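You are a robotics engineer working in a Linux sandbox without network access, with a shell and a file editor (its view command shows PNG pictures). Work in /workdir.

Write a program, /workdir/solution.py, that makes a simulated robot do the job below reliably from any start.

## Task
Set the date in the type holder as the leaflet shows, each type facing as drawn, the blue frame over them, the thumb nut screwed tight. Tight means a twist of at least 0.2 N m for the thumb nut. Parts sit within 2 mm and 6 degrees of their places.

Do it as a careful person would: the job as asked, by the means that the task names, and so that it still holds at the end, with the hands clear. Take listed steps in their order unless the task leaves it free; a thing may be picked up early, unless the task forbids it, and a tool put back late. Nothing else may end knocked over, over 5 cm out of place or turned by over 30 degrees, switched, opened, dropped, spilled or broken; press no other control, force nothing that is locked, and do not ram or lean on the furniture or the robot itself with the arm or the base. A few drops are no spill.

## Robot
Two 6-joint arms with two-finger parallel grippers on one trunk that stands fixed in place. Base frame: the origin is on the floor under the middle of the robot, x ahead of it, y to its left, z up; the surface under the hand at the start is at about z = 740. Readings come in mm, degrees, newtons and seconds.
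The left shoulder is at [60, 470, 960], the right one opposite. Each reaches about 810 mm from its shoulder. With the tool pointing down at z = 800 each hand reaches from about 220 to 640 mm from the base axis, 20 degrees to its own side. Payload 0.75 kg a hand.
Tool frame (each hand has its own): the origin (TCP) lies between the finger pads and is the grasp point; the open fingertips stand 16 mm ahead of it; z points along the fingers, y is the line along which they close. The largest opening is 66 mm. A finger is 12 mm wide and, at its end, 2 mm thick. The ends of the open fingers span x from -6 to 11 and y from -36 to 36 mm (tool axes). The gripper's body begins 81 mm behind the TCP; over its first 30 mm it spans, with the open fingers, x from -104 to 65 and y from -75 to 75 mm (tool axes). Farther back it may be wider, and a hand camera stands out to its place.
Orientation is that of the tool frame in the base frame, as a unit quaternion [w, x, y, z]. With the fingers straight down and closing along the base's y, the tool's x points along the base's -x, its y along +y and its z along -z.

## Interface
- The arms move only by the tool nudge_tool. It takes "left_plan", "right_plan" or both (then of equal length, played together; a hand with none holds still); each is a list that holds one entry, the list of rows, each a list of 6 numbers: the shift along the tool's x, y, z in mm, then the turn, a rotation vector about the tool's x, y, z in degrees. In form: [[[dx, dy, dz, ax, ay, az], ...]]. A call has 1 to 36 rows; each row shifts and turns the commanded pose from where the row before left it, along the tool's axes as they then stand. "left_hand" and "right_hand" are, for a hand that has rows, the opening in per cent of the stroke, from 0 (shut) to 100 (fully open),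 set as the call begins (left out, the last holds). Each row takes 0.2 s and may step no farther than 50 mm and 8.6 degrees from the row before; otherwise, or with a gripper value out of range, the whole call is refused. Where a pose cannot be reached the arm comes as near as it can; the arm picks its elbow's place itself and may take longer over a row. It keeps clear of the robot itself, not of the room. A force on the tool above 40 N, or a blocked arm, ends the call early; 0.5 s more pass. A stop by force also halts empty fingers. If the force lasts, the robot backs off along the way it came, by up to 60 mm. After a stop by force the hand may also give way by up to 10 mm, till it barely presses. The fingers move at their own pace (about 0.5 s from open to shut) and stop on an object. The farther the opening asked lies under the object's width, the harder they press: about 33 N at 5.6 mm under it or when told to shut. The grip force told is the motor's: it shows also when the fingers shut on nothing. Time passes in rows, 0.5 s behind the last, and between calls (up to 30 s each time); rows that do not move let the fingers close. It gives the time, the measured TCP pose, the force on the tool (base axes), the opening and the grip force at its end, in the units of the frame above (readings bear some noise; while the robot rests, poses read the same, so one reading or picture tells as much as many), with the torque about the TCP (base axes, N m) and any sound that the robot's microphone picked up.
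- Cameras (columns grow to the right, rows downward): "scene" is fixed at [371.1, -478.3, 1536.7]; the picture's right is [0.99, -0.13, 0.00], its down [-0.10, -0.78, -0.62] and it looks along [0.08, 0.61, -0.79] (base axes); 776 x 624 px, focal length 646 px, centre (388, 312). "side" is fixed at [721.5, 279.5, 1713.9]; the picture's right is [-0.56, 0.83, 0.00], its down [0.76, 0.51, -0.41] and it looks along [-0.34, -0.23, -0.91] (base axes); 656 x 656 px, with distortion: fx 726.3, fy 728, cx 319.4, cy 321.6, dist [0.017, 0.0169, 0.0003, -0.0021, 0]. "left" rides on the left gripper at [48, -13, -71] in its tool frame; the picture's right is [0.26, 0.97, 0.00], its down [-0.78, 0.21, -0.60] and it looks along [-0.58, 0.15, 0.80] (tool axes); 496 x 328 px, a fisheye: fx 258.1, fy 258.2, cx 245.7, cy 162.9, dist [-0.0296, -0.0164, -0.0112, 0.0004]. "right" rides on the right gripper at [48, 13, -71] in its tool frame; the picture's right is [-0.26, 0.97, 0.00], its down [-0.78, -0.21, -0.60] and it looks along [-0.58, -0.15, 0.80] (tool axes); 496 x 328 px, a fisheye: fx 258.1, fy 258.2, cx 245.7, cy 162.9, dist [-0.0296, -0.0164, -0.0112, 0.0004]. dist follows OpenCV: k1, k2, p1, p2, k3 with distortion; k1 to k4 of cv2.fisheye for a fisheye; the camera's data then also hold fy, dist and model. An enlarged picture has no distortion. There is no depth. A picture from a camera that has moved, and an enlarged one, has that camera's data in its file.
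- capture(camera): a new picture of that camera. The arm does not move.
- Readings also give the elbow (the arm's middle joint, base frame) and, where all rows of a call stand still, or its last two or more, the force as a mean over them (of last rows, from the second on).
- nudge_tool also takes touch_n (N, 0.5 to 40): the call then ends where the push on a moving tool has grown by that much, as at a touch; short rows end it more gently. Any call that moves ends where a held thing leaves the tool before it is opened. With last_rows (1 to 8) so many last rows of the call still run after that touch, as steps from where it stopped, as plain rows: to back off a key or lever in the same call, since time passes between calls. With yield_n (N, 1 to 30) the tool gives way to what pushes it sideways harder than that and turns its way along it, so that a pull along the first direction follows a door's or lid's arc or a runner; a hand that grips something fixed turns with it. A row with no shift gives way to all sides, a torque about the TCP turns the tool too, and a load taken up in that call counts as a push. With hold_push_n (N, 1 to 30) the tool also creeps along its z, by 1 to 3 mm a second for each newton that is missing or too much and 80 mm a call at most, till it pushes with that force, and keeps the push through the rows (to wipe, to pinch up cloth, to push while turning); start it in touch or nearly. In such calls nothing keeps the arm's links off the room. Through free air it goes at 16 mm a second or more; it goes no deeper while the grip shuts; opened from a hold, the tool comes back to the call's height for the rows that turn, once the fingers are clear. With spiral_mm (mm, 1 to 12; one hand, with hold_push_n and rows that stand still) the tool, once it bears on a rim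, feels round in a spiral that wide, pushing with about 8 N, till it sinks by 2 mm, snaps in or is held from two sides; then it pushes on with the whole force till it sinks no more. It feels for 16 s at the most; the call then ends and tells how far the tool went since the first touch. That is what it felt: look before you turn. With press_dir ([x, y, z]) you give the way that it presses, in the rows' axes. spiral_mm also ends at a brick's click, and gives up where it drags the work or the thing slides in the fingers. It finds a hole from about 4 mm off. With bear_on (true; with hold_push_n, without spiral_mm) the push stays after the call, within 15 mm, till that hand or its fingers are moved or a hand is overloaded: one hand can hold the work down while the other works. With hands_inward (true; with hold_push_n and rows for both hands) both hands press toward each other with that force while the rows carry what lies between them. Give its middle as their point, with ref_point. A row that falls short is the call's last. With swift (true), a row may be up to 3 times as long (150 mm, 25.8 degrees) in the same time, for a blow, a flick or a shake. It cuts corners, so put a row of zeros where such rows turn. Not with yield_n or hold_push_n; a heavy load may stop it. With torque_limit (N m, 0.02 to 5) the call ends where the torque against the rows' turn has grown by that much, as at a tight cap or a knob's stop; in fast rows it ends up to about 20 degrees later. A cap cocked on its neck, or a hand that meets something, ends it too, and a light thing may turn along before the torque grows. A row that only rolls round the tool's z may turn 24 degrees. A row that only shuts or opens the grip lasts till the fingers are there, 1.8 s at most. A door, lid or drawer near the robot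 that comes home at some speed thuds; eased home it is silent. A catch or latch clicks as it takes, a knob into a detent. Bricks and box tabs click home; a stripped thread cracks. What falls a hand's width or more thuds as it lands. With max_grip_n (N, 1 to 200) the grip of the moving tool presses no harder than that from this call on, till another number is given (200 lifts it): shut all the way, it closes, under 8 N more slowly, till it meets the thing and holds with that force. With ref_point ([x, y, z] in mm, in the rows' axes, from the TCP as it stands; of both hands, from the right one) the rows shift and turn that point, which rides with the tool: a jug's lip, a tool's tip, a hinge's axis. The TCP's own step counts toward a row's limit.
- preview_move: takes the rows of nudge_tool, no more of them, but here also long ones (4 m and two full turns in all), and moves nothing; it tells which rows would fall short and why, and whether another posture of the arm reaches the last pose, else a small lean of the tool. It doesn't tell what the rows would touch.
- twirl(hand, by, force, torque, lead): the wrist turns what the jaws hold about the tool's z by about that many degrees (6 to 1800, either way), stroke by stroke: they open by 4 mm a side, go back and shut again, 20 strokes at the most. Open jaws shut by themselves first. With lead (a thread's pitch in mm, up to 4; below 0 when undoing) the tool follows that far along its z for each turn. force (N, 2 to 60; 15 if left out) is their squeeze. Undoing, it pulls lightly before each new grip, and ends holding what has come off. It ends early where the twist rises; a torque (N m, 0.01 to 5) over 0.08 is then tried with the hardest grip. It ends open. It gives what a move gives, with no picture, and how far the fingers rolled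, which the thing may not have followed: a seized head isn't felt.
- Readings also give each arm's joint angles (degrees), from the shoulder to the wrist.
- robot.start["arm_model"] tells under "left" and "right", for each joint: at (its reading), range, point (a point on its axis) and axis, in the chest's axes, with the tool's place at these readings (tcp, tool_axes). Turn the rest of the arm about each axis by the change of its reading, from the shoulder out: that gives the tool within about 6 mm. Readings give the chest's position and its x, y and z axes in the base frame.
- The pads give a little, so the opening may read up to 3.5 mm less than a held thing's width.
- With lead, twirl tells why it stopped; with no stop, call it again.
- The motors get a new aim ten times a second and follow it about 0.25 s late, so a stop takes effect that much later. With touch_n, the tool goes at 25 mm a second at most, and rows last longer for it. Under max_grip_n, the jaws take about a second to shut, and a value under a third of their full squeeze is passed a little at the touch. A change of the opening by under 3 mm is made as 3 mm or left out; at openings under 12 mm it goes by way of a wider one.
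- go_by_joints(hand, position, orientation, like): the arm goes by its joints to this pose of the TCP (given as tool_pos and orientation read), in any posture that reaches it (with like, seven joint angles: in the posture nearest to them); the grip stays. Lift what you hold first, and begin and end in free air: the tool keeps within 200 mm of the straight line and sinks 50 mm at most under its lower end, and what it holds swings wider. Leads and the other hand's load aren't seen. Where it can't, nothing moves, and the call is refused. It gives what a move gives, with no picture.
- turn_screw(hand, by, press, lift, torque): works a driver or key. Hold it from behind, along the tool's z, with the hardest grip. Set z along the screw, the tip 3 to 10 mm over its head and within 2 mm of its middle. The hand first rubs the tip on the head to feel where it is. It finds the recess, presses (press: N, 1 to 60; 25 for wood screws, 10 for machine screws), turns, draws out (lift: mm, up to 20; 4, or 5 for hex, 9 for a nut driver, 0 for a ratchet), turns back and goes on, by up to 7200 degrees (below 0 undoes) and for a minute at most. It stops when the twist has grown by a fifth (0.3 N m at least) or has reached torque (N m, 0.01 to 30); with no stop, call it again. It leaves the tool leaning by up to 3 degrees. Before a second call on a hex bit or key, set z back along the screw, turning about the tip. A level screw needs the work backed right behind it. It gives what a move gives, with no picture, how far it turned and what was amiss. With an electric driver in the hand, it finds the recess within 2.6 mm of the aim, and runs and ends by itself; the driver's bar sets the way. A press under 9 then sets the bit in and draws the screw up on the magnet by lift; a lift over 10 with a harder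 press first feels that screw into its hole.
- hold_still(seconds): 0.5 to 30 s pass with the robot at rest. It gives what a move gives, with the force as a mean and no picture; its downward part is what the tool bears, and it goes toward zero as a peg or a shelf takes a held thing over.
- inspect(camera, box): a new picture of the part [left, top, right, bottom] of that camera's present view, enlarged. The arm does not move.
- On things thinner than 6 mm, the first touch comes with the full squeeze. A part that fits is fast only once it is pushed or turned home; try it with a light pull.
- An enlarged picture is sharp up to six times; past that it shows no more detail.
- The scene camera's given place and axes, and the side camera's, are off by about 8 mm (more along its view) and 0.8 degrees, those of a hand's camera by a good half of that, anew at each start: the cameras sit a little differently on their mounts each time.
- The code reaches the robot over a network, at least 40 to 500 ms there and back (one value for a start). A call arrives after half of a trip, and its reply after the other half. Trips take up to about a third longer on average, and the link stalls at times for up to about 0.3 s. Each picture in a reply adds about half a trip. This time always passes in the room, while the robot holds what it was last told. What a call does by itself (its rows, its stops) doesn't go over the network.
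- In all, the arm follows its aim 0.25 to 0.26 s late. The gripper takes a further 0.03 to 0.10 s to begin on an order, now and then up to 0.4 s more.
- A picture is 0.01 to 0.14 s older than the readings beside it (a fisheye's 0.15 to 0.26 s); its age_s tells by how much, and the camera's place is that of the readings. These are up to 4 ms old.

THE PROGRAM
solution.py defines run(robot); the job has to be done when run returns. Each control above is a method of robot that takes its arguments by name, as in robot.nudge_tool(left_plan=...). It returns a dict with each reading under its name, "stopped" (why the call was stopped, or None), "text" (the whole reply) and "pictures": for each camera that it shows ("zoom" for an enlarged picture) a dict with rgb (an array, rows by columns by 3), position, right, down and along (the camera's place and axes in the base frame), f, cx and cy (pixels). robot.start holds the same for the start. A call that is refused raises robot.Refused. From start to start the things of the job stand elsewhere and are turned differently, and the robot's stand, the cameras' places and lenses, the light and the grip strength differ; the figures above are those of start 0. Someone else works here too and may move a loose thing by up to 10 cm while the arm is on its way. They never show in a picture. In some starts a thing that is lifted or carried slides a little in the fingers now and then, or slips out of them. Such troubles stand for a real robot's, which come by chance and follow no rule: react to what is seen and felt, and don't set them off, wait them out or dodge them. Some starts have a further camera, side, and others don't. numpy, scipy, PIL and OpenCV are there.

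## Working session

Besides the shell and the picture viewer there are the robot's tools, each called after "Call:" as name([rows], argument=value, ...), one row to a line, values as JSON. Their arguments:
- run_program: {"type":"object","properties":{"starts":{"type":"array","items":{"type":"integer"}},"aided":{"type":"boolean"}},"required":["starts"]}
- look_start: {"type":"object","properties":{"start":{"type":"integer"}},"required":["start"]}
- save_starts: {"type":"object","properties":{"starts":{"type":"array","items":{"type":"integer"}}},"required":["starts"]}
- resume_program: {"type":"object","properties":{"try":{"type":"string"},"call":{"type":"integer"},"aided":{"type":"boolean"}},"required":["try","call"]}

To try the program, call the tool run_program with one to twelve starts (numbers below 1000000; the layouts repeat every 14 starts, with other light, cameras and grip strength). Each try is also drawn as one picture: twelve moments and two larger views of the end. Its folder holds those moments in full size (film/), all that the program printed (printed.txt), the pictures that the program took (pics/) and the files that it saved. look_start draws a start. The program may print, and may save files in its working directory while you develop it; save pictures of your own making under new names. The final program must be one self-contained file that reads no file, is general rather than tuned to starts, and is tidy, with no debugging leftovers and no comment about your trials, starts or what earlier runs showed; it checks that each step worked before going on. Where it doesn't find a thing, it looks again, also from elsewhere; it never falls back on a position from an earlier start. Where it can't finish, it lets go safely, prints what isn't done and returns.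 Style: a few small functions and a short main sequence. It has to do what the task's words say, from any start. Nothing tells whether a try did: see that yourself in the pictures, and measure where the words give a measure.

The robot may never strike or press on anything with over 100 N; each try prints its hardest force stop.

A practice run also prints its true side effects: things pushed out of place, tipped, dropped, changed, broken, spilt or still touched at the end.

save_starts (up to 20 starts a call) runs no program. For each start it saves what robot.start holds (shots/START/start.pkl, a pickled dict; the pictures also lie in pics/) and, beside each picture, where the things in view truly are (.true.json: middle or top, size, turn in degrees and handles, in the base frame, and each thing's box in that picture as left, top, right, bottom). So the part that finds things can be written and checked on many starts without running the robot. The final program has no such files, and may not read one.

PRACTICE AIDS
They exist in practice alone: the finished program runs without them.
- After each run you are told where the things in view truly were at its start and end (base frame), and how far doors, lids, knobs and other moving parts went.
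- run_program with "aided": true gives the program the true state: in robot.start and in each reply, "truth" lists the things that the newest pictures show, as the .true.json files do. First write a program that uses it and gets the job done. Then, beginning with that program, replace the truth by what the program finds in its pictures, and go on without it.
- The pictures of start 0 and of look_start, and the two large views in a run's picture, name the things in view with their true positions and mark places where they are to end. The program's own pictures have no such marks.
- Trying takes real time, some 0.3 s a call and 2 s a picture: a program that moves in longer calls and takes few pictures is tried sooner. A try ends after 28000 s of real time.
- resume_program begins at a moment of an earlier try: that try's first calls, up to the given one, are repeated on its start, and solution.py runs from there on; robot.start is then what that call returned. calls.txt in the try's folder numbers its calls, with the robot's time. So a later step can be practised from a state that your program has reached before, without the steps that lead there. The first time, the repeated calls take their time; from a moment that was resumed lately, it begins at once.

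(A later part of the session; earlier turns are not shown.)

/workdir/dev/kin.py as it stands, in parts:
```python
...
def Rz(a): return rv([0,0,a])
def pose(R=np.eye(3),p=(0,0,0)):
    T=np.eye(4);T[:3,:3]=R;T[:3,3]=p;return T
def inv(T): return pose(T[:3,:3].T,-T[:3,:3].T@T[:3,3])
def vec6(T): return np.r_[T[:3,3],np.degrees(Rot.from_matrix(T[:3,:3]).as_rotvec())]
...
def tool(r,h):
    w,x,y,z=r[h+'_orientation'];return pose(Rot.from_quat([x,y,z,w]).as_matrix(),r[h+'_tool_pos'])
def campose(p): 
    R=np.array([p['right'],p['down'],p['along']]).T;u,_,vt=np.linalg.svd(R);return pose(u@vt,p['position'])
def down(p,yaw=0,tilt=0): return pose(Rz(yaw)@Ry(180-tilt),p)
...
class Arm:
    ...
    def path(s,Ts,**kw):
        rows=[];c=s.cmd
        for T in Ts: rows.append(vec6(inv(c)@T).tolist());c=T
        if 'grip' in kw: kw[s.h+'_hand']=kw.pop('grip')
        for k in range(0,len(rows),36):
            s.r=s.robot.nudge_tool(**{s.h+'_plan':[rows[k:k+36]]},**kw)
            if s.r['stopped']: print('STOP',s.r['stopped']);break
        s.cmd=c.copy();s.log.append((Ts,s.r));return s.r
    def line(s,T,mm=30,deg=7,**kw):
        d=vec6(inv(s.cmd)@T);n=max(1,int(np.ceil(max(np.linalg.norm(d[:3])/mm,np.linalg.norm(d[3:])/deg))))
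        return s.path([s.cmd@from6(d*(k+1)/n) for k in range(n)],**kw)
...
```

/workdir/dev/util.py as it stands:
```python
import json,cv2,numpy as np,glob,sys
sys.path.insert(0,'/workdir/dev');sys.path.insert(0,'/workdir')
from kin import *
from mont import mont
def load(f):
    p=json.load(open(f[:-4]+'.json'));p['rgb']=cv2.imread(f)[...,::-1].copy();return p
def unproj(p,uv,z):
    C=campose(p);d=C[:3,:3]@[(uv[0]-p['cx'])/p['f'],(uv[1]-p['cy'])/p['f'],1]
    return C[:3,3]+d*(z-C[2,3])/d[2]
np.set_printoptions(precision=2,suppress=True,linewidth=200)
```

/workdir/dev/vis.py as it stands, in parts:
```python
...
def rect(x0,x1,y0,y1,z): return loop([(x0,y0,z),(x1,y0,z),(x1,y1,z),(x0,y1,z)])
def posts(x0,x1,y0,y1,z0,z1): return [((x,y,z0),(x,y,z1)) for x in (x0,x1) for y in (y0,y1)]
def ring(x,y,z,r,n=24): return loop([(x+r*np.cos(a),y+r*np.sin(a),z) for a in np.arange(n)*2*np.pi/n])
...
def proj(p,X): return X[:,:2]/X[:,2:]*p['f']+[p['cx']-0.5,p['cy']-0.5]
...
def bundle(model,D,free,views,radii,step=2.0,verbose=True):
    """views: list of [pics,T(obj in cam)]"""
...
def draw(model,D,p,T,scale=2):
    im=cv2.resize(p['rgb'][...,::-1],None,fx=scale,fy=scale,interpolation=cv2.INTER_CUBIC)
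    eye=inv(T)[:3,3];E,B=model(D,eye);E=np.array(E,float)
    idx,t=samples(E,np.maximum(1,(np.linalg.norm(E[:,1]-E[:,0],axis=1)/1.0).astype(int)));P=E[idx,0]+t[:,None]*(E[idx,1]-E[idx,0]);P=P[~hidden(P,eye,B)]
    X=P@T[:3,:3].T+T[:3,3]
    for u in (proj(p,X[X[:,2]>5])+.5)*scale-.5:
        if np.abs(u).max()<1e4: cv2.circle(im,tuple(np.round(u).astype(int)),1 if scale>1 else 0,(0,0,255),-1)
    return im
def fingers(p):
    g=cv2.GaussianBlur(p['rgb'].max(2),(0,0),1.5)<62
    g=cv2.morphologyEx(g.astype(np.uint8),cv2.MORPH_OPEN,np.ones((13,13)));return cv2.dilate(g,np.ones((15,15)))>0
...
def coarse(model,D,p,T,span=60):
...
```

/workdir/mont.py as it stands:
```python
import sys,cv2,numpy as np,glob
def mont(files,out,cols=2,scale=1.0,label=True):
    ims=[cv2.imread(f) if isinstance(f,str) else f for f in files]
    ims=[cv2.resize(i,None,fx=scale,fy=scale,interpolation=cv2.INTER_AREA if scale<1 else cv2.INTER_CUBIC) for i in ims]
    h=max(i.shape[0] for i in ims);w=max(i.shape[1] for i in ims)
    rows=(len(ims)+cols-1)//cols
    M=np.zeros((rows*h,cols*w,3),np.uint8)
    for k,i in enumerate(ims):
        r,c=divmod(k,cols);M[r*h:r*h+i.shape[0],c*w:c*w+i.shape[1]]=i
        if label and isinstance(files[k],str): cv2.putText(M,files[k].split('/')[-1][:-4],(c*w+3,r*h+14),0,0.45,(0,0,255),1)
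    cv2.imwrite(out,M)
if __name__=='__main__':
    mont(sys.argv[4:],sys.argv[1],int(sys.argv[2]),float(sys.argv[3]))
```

View /workdir/v/a.png

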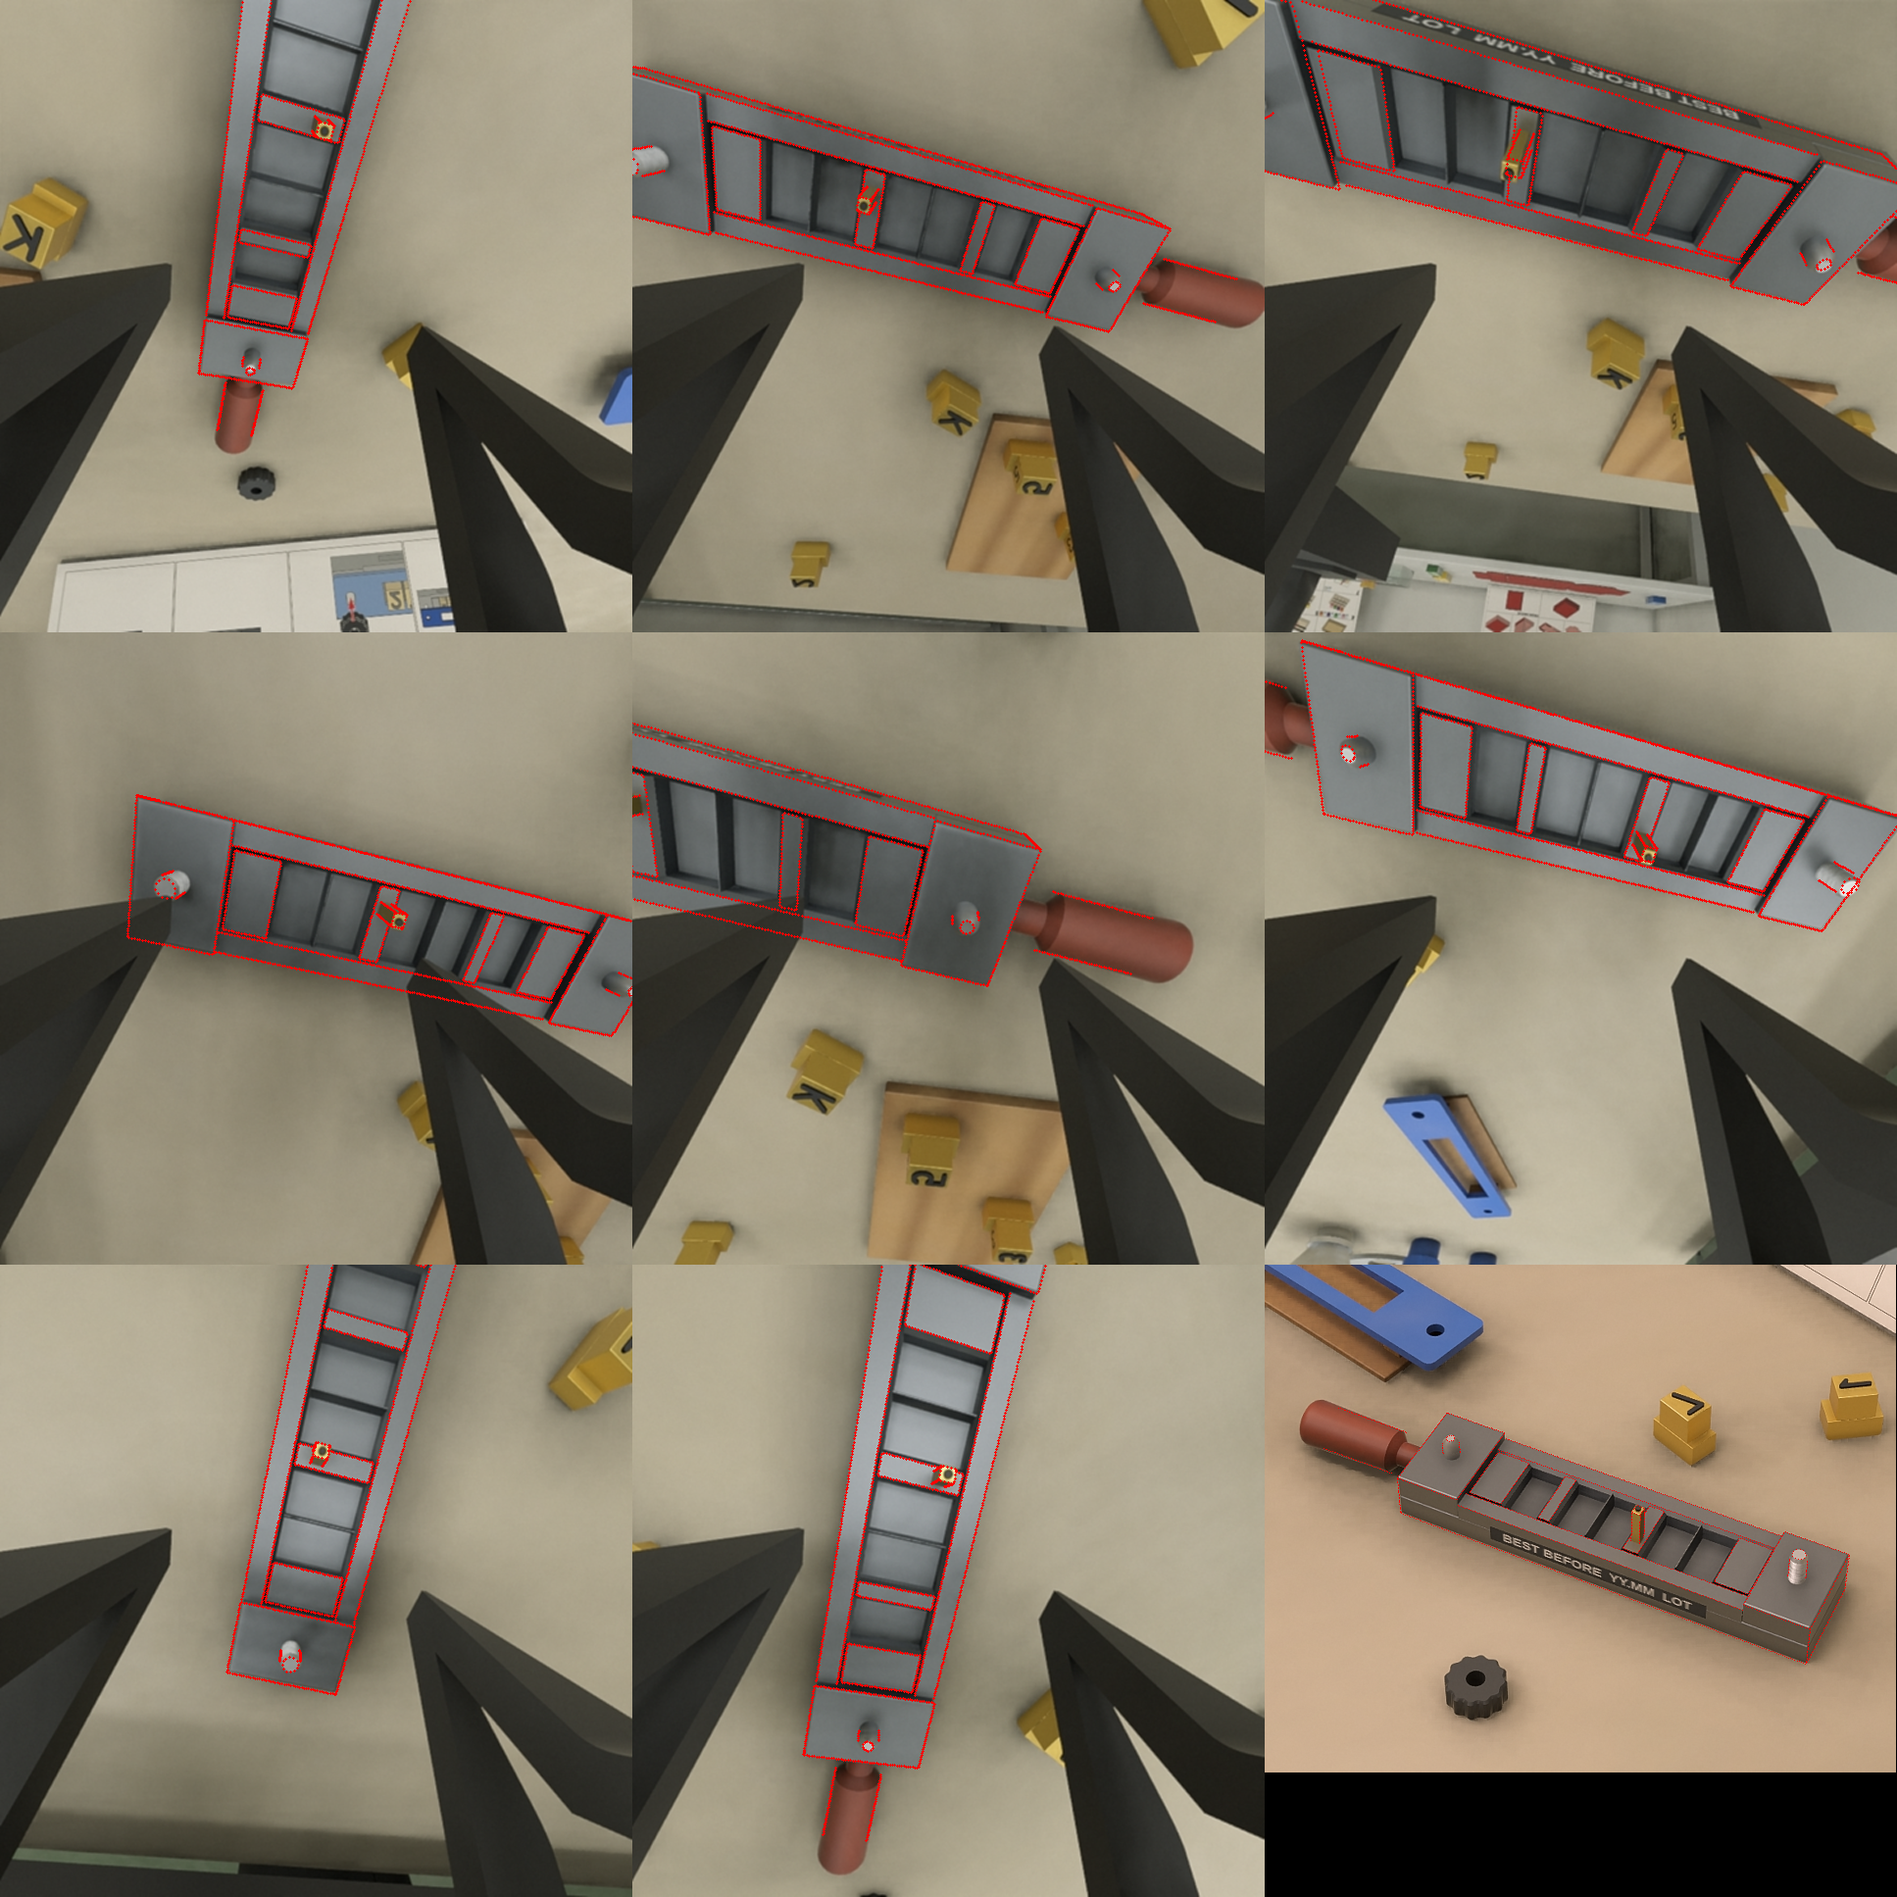

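```bash
cd /workdir/dev; cat > t1.py <<'E'
from fit_holder import *
D,views=pickle.load(open('hv.pkl','rb'))
k=88/90;D={a:b*k for a,b in D.items()}
for v in views: v[1][:3,3]*=k
D=bundle(holder,D,[k for k in D if k not in('Sx','Fz','Fy')],views,[3,3,2,2,2,1.5,1.5],verbose=False)
print({k:round(float(v),2) for k,v in D.items()})
pickle.dump((D,views),open('hv2.pkl','wb'))
H=pose(Rz(174),[415,55,740])@pose(p=[32.5,0,0])
X=pose(Rot.from_rotvec(np.radians([-31.2,-24.05,72.5])).as_matrix(),[48,-12.7,-71])
for v in views[:8]:
    read=campose(v[0][0])@inv(X);true=H@inv(v[1])@inv(X)
    print(ik('left',read).round(0),'tool',vec6(inv(read)@true),'base',true[:3,3]-read[:3,3],vec6(true@inv(read))[3:],'dq',ik('left',true)-ik('left',read))
E
python3 t1.py
```

```text
{'L': 104.09, 'W': 24.12, 'Bx': 72.41, 'Bz': 24.54, 'Rz': 20.96, 'Ry': 15.96, 'Dz': 20.9, 'Dy': 14.55, 'd0': -54.38, 'd1': -34.85, 'd2': -29.34, 'd3': -9.97, 'd4': 8.7, 'd5': 16.22, 'd6': 35.1, 'd7': 54.26, 'de': 70.99, 'Sx': 88.0, 'Sz': 41.28, 'Sr': 3.09, 'Px': -88.18, 'Pz': 36.25, 'Pr': 2.07, 'Ox': 12.44, 'Oy': -6.55, 'Ow': 2.13, 'Ol': 2.37, 'Oz': 40.61, 'Hr': 10.55, 'Hz': 12.67, 'SR': 3.98, 'PR': 4.01, 'Fz': 9.78, 'Fy': 14.18}
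[-50.  45.  61.   0.  74. -44.] tool [ 1.35  5.38  3.77 -1.82  0.5   0.81] base [-0.82  5.52 -3.71] [ 1.86  0.32 -0.82] dq [-0.05  0.48 -0.14  1.01  1.28  0.5 ]
[-52.  45.  61.   0.  74.  43.] tool [8.85 3.84 1.84 0.64 2.29 0.82] base [ 4.66  8.47 -1.76] [ 2.34  0.43 -0.82] dq [ 0.52  0.97 -1.44  1.17  2.55  1.05]
[-47.  38.  81. -19.  51.  60.] tool [6.23 1.02 1.48 1.43 5.   1.19] base [ 1.56  5.26 -3.45] [ 5.06  0.42 -1.64] dq [-0.54  2.   -4.08  4.91  5.67 -2.73]
[-59.  44.  68.   6.  77.  35.] tool [ 7.99  4.07  2.8  -0.02  3.61  0.7 ] base [ 4.95  7.87 -1.32] [ 3.6  -0.29 -0.72] dq [ 0.08  1.5  -2.03  2.15  3.46  0.41]
[-47.  65.  31.   0.  87.  48.] tool [8.5  3.22 0.72 0.32 2.18 0.46] base [ 4.07  8.15 -0.49] [ 2.19  0.11 -0.51] dq [ 0.34  1.62 -3.04  1.46  3.09  0.79]
[ -50.   40.   70.   -0.   70. -133.] tool [-5.14 -1.42  3.28  0.16  1.23  0.96] base [ 1.96  4.98 -3.26] [-1.24 -0.01 -0.95] dq [ 0.83 -0.91  2.36 -0.86 -2.38  2.11]
[-64.  29.  96.  23.  46. 107.] tool [ 7.05 -3.63  3.71  2.81  1.22  1.46] base [ 8.23  2.77 -1.1 ] [ 2.99 -1.54 -0.44] dq [ 0.    1.43 -1.92  2.5   2.78 -0.06]
[-45.  63.  34. -13.  99. -40.] tool [ 2.91  5.23  0.36 -1.81  0.42  0.21] base [-2.29  5.49  0.73] [ 1.66  0.26 -0.83] dq [-0.17 -0.24  0.46  1.1   1.23  0.28]
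```

```bash
cd /workdir; cat > solution.py <<'E'
import sys;sys.path.insert(0,'/workdir/dev')
from fit_holder import *
def boxof(p,P,half):
    C=campose(p);X=C[:3,:3].T@(np.array(P,float)-C[:3,3])
    if p.get('model')=='fisheye':
        th=np.arctan2(np.hypot(*X[:2]),X[2]);k=p['dist'];td=th*(1+k[0]*th**2+k[1]*th**4+k[2]*th**6+k[3]*th**8);u=X[:2]/np.hypot(*X[:2])*td*p['f']+[p['cx'],p['cy']]
    else: u=X[:2]/X[2]*p['f']+[p['cx'],p['cy']]
    s=half/np.linalg.norm(X)*p['f'];h,w=p['rgb'].shape[:2]
    return [int(max(0,u[0]-s)),int(max(0,u[1]-s)),int(min(w,u[0]+s)),int(min(h,u[1]+s))]
def run(robot):
    A={h:Arm(robot,h) for h in ('left','right')};L=A['left'];R=A['right'];out=[];P0=robot.start['pictures']
    X={h:inv(A[h].T)@campose(P0[h]) for h in A}
    def shot(h,P,half,tag):
        p=dict(P0[h])
        if h in A:
            C=A[h].T@X[h];p.update(position=C[:3,3],right=C[:3,0],down=C[:3,1],along=C[:3,2])
        r=robot.inspect(camera=h,box=boxof(p,P,half));out.append((tag,h,r['pictures']['zoom']));return out[-1][2]
    th=robot.start['truth']
    L.go(down([330,400,950],0));R.go(down([330,-400,950],0))
    for t in th:
        if t['name'].endswith(' type') or t['name'] in('thumb nut','blue clamp frame'):
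            for c in ('scene','side'): shot(c,t['centre'],120 if 'frame' in t['name'] else 70,t)
    for h in A:
        A[h].go(down([300,-330 if h=='right' else 330,880],0))
        for g in (100,70,40,10):
            A[h].path([A[h].cmd]*4,grip=g);r=robot.inspect(camera=h,box=[140,70,350,280]);out.append(({'name':'finger','gap':A[h].r[h+'_finger_gap']},h,r['pictures']['zoom']))
        A[h].path([A[h].cmd]*4,grip=100)
    for t in th:
        if t['name'].endswith(' type') or t['name'] in('thumb nut','blue clamp frame'):
            c=np.array(t['centre']);h=min(A,key=lambda h:np.linalg.norm(c-SH[h]));a=A[h];d=c-SH[h];yaw=np.degrees(np.arctan2(d[1],d[0]))
            far=np.hypot(*d[:2])>560
            for dy,tilt in ((0,10 if not far else 30),(40,-10 if not far else 15),(-40,-20 if not far else 15)):
                T=down(c,yaw+dy,tilt)@pose(p=[25,0,-70 if 'frame' not in t['name'] else -110])
                q=ik(h,T)
                if q is None or (q>HI).any() or (q<LO).any(): continue
                a.line(pose(p=[0,0,20])@a.cmd)
                try: a.go(T)
                except robot.Refused as e: print(e);continue
                shot(h,c,130 if 'frame' in t['name'] else 42,t)
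            a.line(pose(p=[0,0,40])@a.cmd);a.go(down([330,-400 if h=='right' else 400,950],0))
    pickle.dump(out,open('out.pkl','wb'))
    D=pickle.load(open('/workdir/dev/hv2.pkl','rb'))[0]
    H=pose(Rz(174),[415,55,740])@pose(p=[32.5,0,0])
    G=H@pose(Rz(180)@Ry(180),[-10,0,24])
    L.go(pose(p=[0,0,100])@G);L.line(pose(p=[0,0,60])@G)
    p=robot.inspect(camera='left',box=[100,0,400,300])['pictures']['zoom'];p['mask']=fingers(p)
    v=[[[p],coarse(holder,D,p,inv(campose(p))@H)]];bundle(holder,D,[],v,[5,4,3,3,2])
    Hs=campose(p)@v[0][1];print(vec6(inv(H)@Hs));off=L.cmd[:3,3]-L.T[:3,3]
    G=pose(p=off)@Hs@pose(Rz(180)@Ry(180),[-10,0,24])
    def show(t): print(t,L.r['left_tool_pos'],L.r['left_finger_gap'],L.r['left_grip_force'],L.r.get('left_mean force'),L.r['left_contact_force'],L.r['stopped'])
    L.line(G,mm=10);show('down');L.path([G]*6,grip=0);show('grip');robot.capture(camera='left')
    for z in (10,20,40):
        L.line(pose(p=[0,0,z])@G,mm=4);L.path([L.cmd]*3);show(z)
    print(robot.capture(camera='scene')['truth'][0])
    L.line(pose(p=[-70,70,40])@G@pose(Rz(-40)),mm=10,deg=3);show('moved');print(robot.capture(camera='scene')['truth'][0])
    L.line(pose(p=[0,0,-38])@L.cmd,mm=4);show('set');L.path([L.cmd]*4,grip=100);L.line(pose(p=[0,0,100])@L.cmd)
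E
```

```text
(no output)
```

Call:
run_program(starts=[0], aided=true)

```text
start 0: the program ran to its end; ended at 143 s after 151 calls; force stops 0; side effects: none; picture: runs/006_start0/film.png
truly, at the start (base frame, mm): type holder middle [415.0, 55.0, 761.0], turned 174.0 degrees; figure one type middle [605.0, -212.0, 755.0], turned -118.0 degrees; letter kay type middle [422.0, -40.0, 755.0], turned 62.0 degrees; figure two type middle [591.0, -92.0, 755.0], turned 170.0 degrees; figure seven type middle [472.0, 137.0, 755.0], turned 54.0 degrees; figure two type middle [335.0, -227.0, 755.0], turned -83.0 degrees; blue clamp frame middle [455.0, 361.0, 758.0], turned -74.0 degrees; thumb nut middle [604.0, 59.0, 746.0], turned -75.0 degrees; figure five type middle [476.0, -76.0, 763.0], turned -90.0 degrees; frame rest middle [455.0, 361.0, 748.0], turned -74.0 degrees; type board middle [505.0, -145.0, 744.0], turned -90.0 degrees; figure three type middle [534.0, -145.0, 763.0], turned -90.0 degrees
truly, at the end (base frame, mm): type holder middle [339.0, 143.0, 761.0], turned -146.0 degrees; figure one type middle [605.0, -212.0, 755.0], turned -118.0 degrees; letter kay type middle [422.0, -40.0, 755.0], turned 62.0 degrees; figure two type middle [591.0, -92.0, 755.0], turned 170.0 degrees; figure seven type middle [411.0, 233.0, 755.0], turned 36.0 degrees; figure two type middle [335.0, -227.0, 755.0], turned -83.0 degrees; blue clamp frame middle [455.0, 361.0, 758.0], turned -74.0 degrees; thumb nut middle [604.0, 59.0, 746.0], turned -75.0 degrees; figure five type middle [476.0, -76.0, 763.0], turned -90.0 degrees; frame rest middle [455.0, 361.0, 748.0], turned -74.0 degrees; type board middle [505.0, -145.0,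 744.0], turned -90.0 degrees; figure three type middle [534.0, -145.0, 763.0], turned -90.0 degrees
5 [0.14]
4 [0.11]
3 [0.1]
3 [0.1]
2 [0.1]
[-2.46  8.29  2.66  1.62  0.39  0.99]
down [392.5, 54.3, 763.8] 65.9 0.1 None [-4.3, 4.4, 2.7] None
grip [392.7, 52.7, 763.6] 48.1 33.5 [-2.83, 4.38, 1.71] [-4.2, 6.0, 1.3] None
10 [391.5, 53.8, 763.5] 48.1 33.2 [4.91, -4.57, -4.98] [4.6, -4.8, -5.1] None
20 [390.4, 55.8, 764.1] 47.9 33.1 [4.57, -4.86, -11.87] [4.6, -5.2, -11.7] None
40 [384.1, 63.3, 765.0] 47.9 33.0 [8.61, -9.95, -20.85] [8.5, -10.0, -21.1] None
{'name': 'type holder', 'centre': [406.0, 66.0, 762.0], 'size': [273.0, 48.0, 41.0], 'yaw': 174.0, 'tilt': 3, 'foot_top_z': [740.0, 785.0]}
moved [316.9, 134.6, 765.4] 47.9 33.2 None [15.4, -18.3, -30.2] None
{'name': 'type holder', 'centre': [336.0, 151.0, 763.0], 'size': [273.0, 48.0, 41.0], 'yaw': -146.0, 'tilt': 5, 'foot_top_z': [740.0, 785.0]}
set [320.1, 126.8, 764.1] 47.9 33.2 None [0.1, 3.5, 1.7] None
```

```bash
cd /workdir
cd dev; python3 -c "
from util import *
import pickle
o=pickle.load(open('../runs/006_start0/out.pkl','rb'))
print([(i,t['name'],h) for i,(t,h,p) in enumerate(o)])
ims=[cv2.resize(p['rgb'][...,::-1],(330,330*p['rgb'].shape[0]//p['rgb'].shape[1])) for t,h,p in o[18:]]
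mont(ims,'../v/a.png',6)
"
```

```text
[(0, 'figure one type', 'scene'), (1, 'figure one type', 'side'), (2, 'letter kay type', 'scene'), (3, 'letter kay type', 'side'), (4, 'figure two type', 'scene'), (5, 'figure two type', 'side'), (6, 'figure seven type', 'scene'), (7, 'figure seven type', 'side'), (8, 'figure two type', 'scene'), (9, 'figure two type', 'side'), (10, 'blue clamp frame', 'scene'), (11, 'blue clamp frame', 'side'), (12, 'thumb nut', 'scene'), (13, 'thumb nut', 'side'), (14, 'figure five type', 'scene'), (15, 'figure five type', 'side'), (16, 'figure three type', 'scene'), (17, 'figure three type', 'side'), (18, 'finger', 'left'), (19, 'finger', 'left'), (20, 'finger', 'left'), (21, 'finger', 'left'), (22, 'finger', 'right'), (23, 'finger', 'right'), (24, 'finger', 'right'), (25, 'finger', 'right'), (26, 'figure one type', 'right'), (27, 'figure one type', 'right'), (28, 'figure one type', 'right'), (29, 'letter kay type', 'right'), (30, 'letter kay type', 'right'), (31, 'letter kay type', 'right'), (32, 'figure two type', 'right'), (33, 'figure two type', 'right'), (34, 'figure two type', 'right'), (35, 'figure seven type', 'left'), (36, 'figure seven type', 'left'), (37, 'figure seven type', 'left'), (38, 'figure two type', 'right'), (39, 'figure two type', 'right'), (40, 'figure two type', 'right'), (41, 'blue clamp frame', 'left'), (42, 'blue clamp frame', 'left'), (43, 'blue clamp frame', 'left'), (44, 'thumb nut', 'left'), (45, 'figure five type', 'right'), (46, 'figure five type', 'right'), (47, 'figure five type', 'right'), (48, 'figure three type', 'right'), (49, 'figure three type', 'right'), (50, 'figure three type', 'right')]
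```

View /workdir/v/a.png

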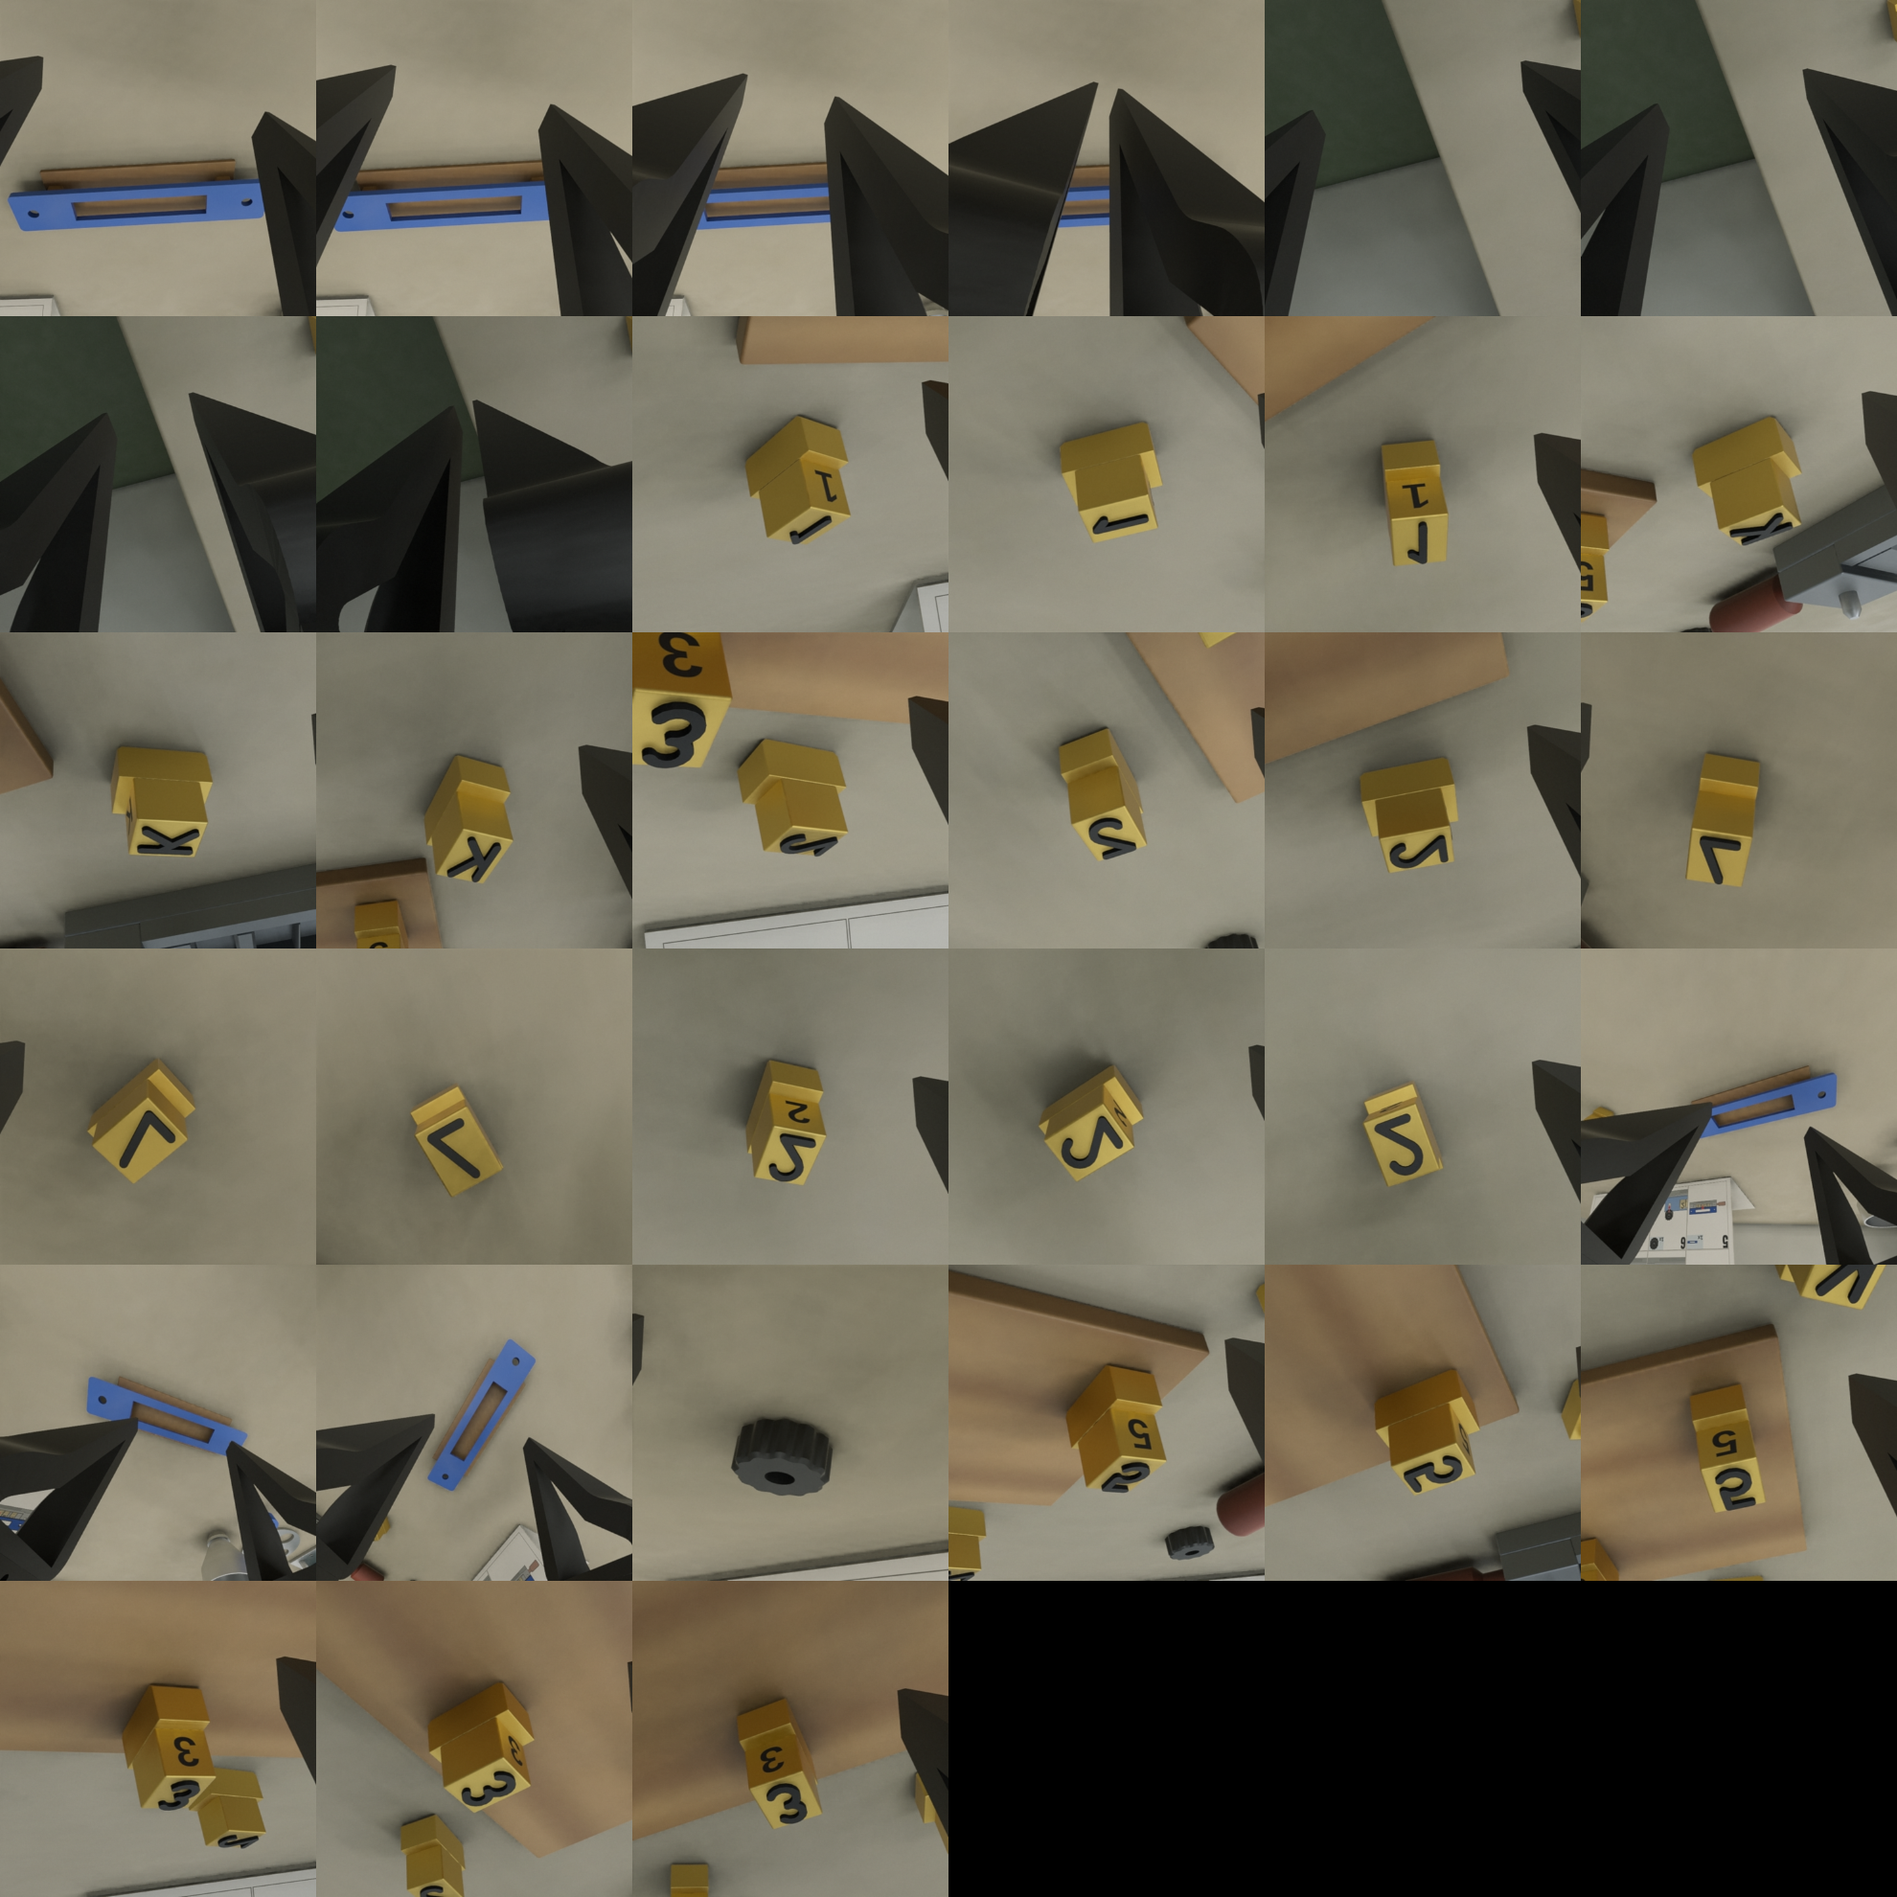

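```bash
cd /workdir/dev; cat > fit_parts.py <<'E'
from util import *
from vis import *
import pickle
def typ(D,eye):
    g=type('o',(),D);a=(-g.a,g.a,-g.b,g.b);h=(-g.ha,g.ha,-g.hb,g.hb)
    E=rect(*a,0)+posts(*a,0,g.z1)+rect(*h,g.z2)+posts(*h,g.z1,g.z2)+rect(*a,g.z1)
    return E,[(*a,0,g.z1),(*h,g.z1-1,g.z2)]
def frame(D,eye):
    g=type('o',(),D);E=[]
    for z in (0,g.t):
        E+=[((-g.L+6,y,z),(g.L-6,y,z)) for y in (-g.W,g.W)]+[((x,-g.W+6,z),(x,g.W-6,z)) for x in (-g.L,g.L)]+rect(g.x0,g.x1,-g.w,g.w,z)
    E+=ring(g.h0,0,g.t,g.r0,16)+ring(g.h1,0,g.t,g.r1,16)
    return E,[(-g.L,g.x0,-g.W,g.W,0,g.t),(g.x1,g.L,-g.W,g.W,0,g.t),(-g.L,g.L,-g.W,-g.w,0,g.t),(-g.L,g.L,g.w,g.W,0,g.t)]
def rectify(p,T,f,size,ppm):
    u,v=np.meshgrid(*[(np.arange(int(s*ppm))+.5)/ppm-s/2 for s in size]);P=np.array(f(u.ravel(),-v.ravel())).T
    uv=proj(p,P@T[:3,:3].T+T[:3,3]).reshape(*u.shape,2).astype(np.float32);return cv2.remap(p['rgb'][...,::-1],uv[...,0],uv[...,1],cv2.INTER_CUBIC)
if __name__=='__main__':
    o=pickle.load(open('../runs/006_start0/out.pkl','rb'))
    D=dict(a=8,b=14,ha=8,hb=10,z1=12,z2=29);views=[];names=[]
    for i,(t,h,p) in enumerate(o):
        if t['name'].endswith(' type') and i not in (32,48,29):
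            W=pose(Rz(t['yaw']),t['centre'][:2]+[t['foot_top_z'][0]]);T=coarse(typ,D,p,inv(campose(p))@W,span=130)
            v=[[[p],T]];bundle(typ,D,[],v,[12,10,8,6,5,4,3],verbose=False,step=1);views.append(v[0]);names.append((t['name'],h))
    D=bundle(typ,D,['a','ha','hb','z1','z2'],views,[8,6,5,4,3,3,2,2],step=1);print({k:round(float(v),2) for k,v in D.items()})
    pickle.dump((D,views,names),open('tv.pkl','wb'))
    ims=[]
    for n in ('one','two','seven','kay','three','five'):
        c=[(inv(v[1])[2,3]/np.linalg.norm(inv(v[1])[:3,3]),k) for k,(v,m) in enumerate(zip(views,names)) if n in m[0]];v=views[max(c)[1]]
        im=rectify(v[0][0],v[1],lambda x,y:(x,y,x*0+30.5),(20,24),15)
        for k in range(0,20,2): cv2.line(im,(k*15,0),(k*15,360),(255,0,0) if k==10 else (200,200,200),1)
        for k in range(0,24,2): cv2.line(im,(0,k*15),(300,k*15),(255,0,0) if k==12 else (200,200,200),1)
        ims.append(im)
    D=dict(L=104,W=21,t=5,x0=-55,x1=55,w=10.5,h0=-88,h1=88,r0=4.7,r1=4.7);views=[]
    for t,h,p in o:
        if 'frame' in t['name']:
            if h=='left': p['mask']=fingers(p)
            W=pose(Rz(t['yaw']),t['centre'][:2]+[756]);T=coarse(frame,D,p,inv(campose(p))@W,span=70)
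            v=[[[p],T]];bundle(frame,D,[],v,[8,6,5,4,3],verbose=False);views.append(v[0])
    D=bundle(frame,D,[k for k in D if k!='L'],views,[5,4,3,3,2,2],step=1);print({k:round(float(v),2) for k,v in D.items()})
    ims+=[cv2.resize(draw(frame,D,v[0][0],v[1],1),(360,360)) for v in views[:2]]
    mont(ims,'../v/a.png',4)
E
python3 fit_parts.py | tail -12
```

```text
3 [0.32 0.26 0.3  0.21 0.22 0.65 0.16 0.31 0.21 0.3  0.23 0.27 0.25 0.24 0.25 0.24 0.57 0.2  0.24 0.21 0.19 0.4  0.3  0.38 0.22 0.33 0.32 0.22 0.19 0.29 0.19 0.31]
3 [0.34 0.26 0.28 0.22 0.23 0.64 0.15 0.3  0.21 0.29 0.23 0.28 0.27 0.26 0.25 0.25 0.58 0.18 0.23 0.2  0.18 0.39 0.29 0.36 0.2  0.34 0.33 0.22 0.19 0.29 0.18 0.31]
2 [0.3  0.24 0.25 0.18 0.2  0.57 0.13 0.28 0.18 0.28 0.23 0.28 0.24 0.23 0.23 0.24 0.43 0.15 0.22 0.19 0.17 0.36 0.29 0.32 0.19 0.32 0.28 0.19 0.16 0.28 0.15 0.27]
2 [0.27 0.22 0.25 0.17 0.2  0.56 0.13 0.27 0.17 0.27 0.22 0.27 0.23 0.24 0.23 0.25 0.39 0.15 0.22 0.19 0.16 0.35 0.29 0.3  0.18 0.33 0.25 0.22 0.16 0.26 0.14 0.28]
{'a': 8.01, 'b': 14.0, 'ha': 7.83, 'hb': 9.95, 'z1': 12.74, 'z2': 28.92}
5 [0.1  0.1  0.13 0.35 0.22]
4 [0.09 0.08 0.13 0.34 0.23]
3 [0.1  0.07 0.13 0.3  0.22]
3 [0.09 0.07 0.12 0.3  0.22]
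2 [0.09 0.07 0.12 0.22 0.21]
2 [0.09 0.07 0.12 0.19 0.21]
{'L': 104.0, 'W': 21.06, 't': 4.93, 'x0': -54.93, 'x1': 54.87, 'w': 11.1, 'h0': -88.04, 'h1': 87.95, 'r0': 4.6, 'r1': 4.63}
```

View /workdir/v/a.png

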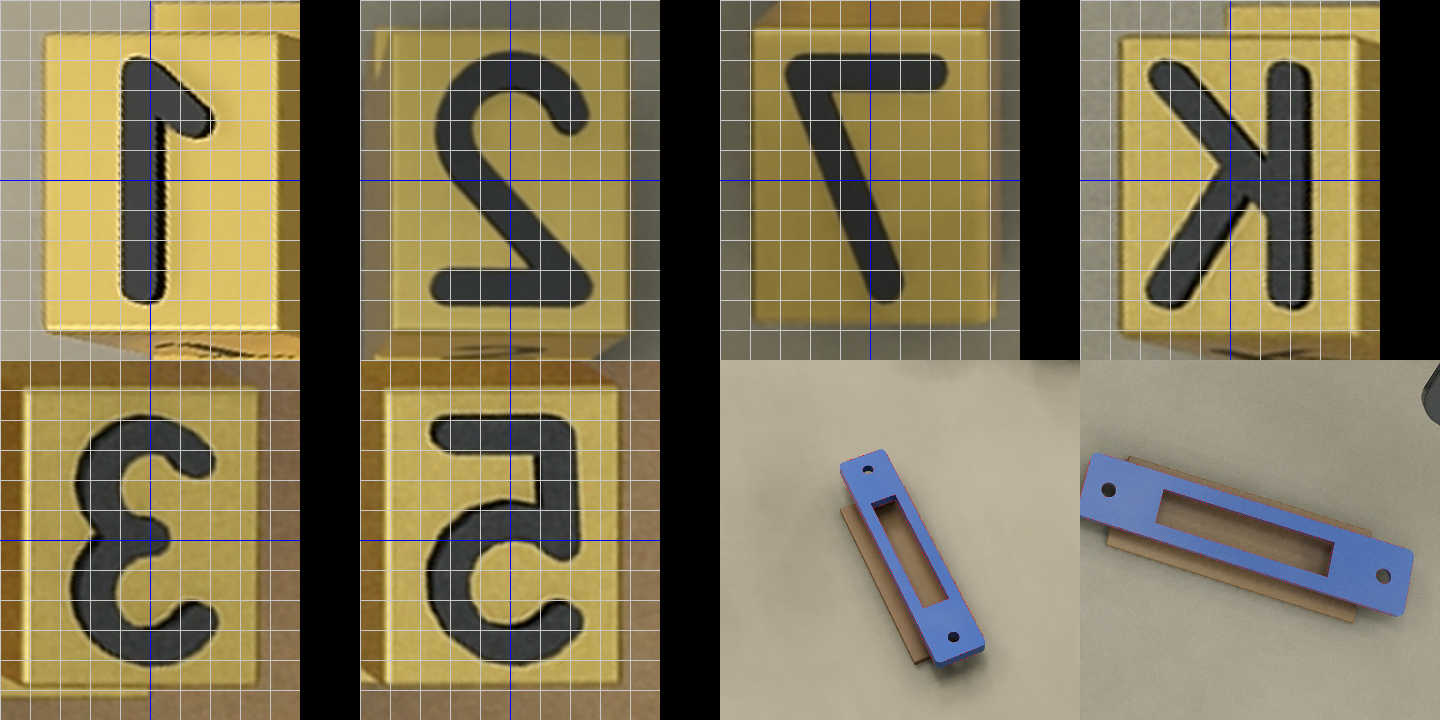

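```bash
cd /workdir
cat > solution.py <<'E'
import sys;sys.path.insert(0,'/workdir/dev')
from fit_holder import *
def run(robot):
    A={h:Arm(robot,h) for h in ('left','right')};L=A['left'];R=A['right'];out=[]
    for h in A:
        A[h].go(down([330,-250 if h=='right' else 250,900],0,10))
        for g in (100,60,30):
            A[h].path([A[h].cmd]*4,grip=g);r=robot.inspect(camera=h,box=[110,60,380,328]);out.append((A[h].r[h+'_finger_gap'],h,r['pictures']['zoom'],A[h].T))
        A[h].path([A[h].cmd]*4,grip=100)
    pickle.dump(out,open('fing.pkl','wb'))
    R.go(down([330,-400,950],0))
    t=robot.start['truth'][0];H=pose(Rz(t['yaw']),t['centre'][:2]+[740])@pose(p=[32.5,0,0])
    G=H@pose(Ry(180),[0,0,80]);q=ik('left',G)
    if abs(q[5])>100: G=G@pose(Rz(180))
    L.go(G);q0=ik('left',G);log=[]
    def step(qs,pic,tag):
        L.path([fk('left',q) for q in qs]);p=robot.inspect(camera='left',box=[110,0,390,280])['pictures']['zoom'] if pic else None
        log.append((tag,qs[-1],L.r,p))
    tri=lambda k,n:(2/np.pi)*np.arcsin(np.sin(2*np.pi*k/n))
    for k in range(80): step([q0+np.array([1.2,1.5,2,3,3,3])*[tri(k,n) for n in (40,32,48,36,44,28)]],k%2==0,'tri')
    rng=np.random.default_rng(0)
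    for k in range(12):
        q=q0+rng.uniform(-1,1,6)*[1,1,1,2,2,2];step([q],False,'jump')
        amp=np.array([1,1,1,2,2,2])*(1.0 if k%2 else 0.6)
        n=1 if k<6 else 2
        step([q+amp*(-1)**j*(1-j/8) for j in range(9) for _ in range(n)],False,'dither%d_%d'%(k%2,n))
    pickle.dump((H,log),open('id.pkl','wb'))
E
```

```text
(no output)
```

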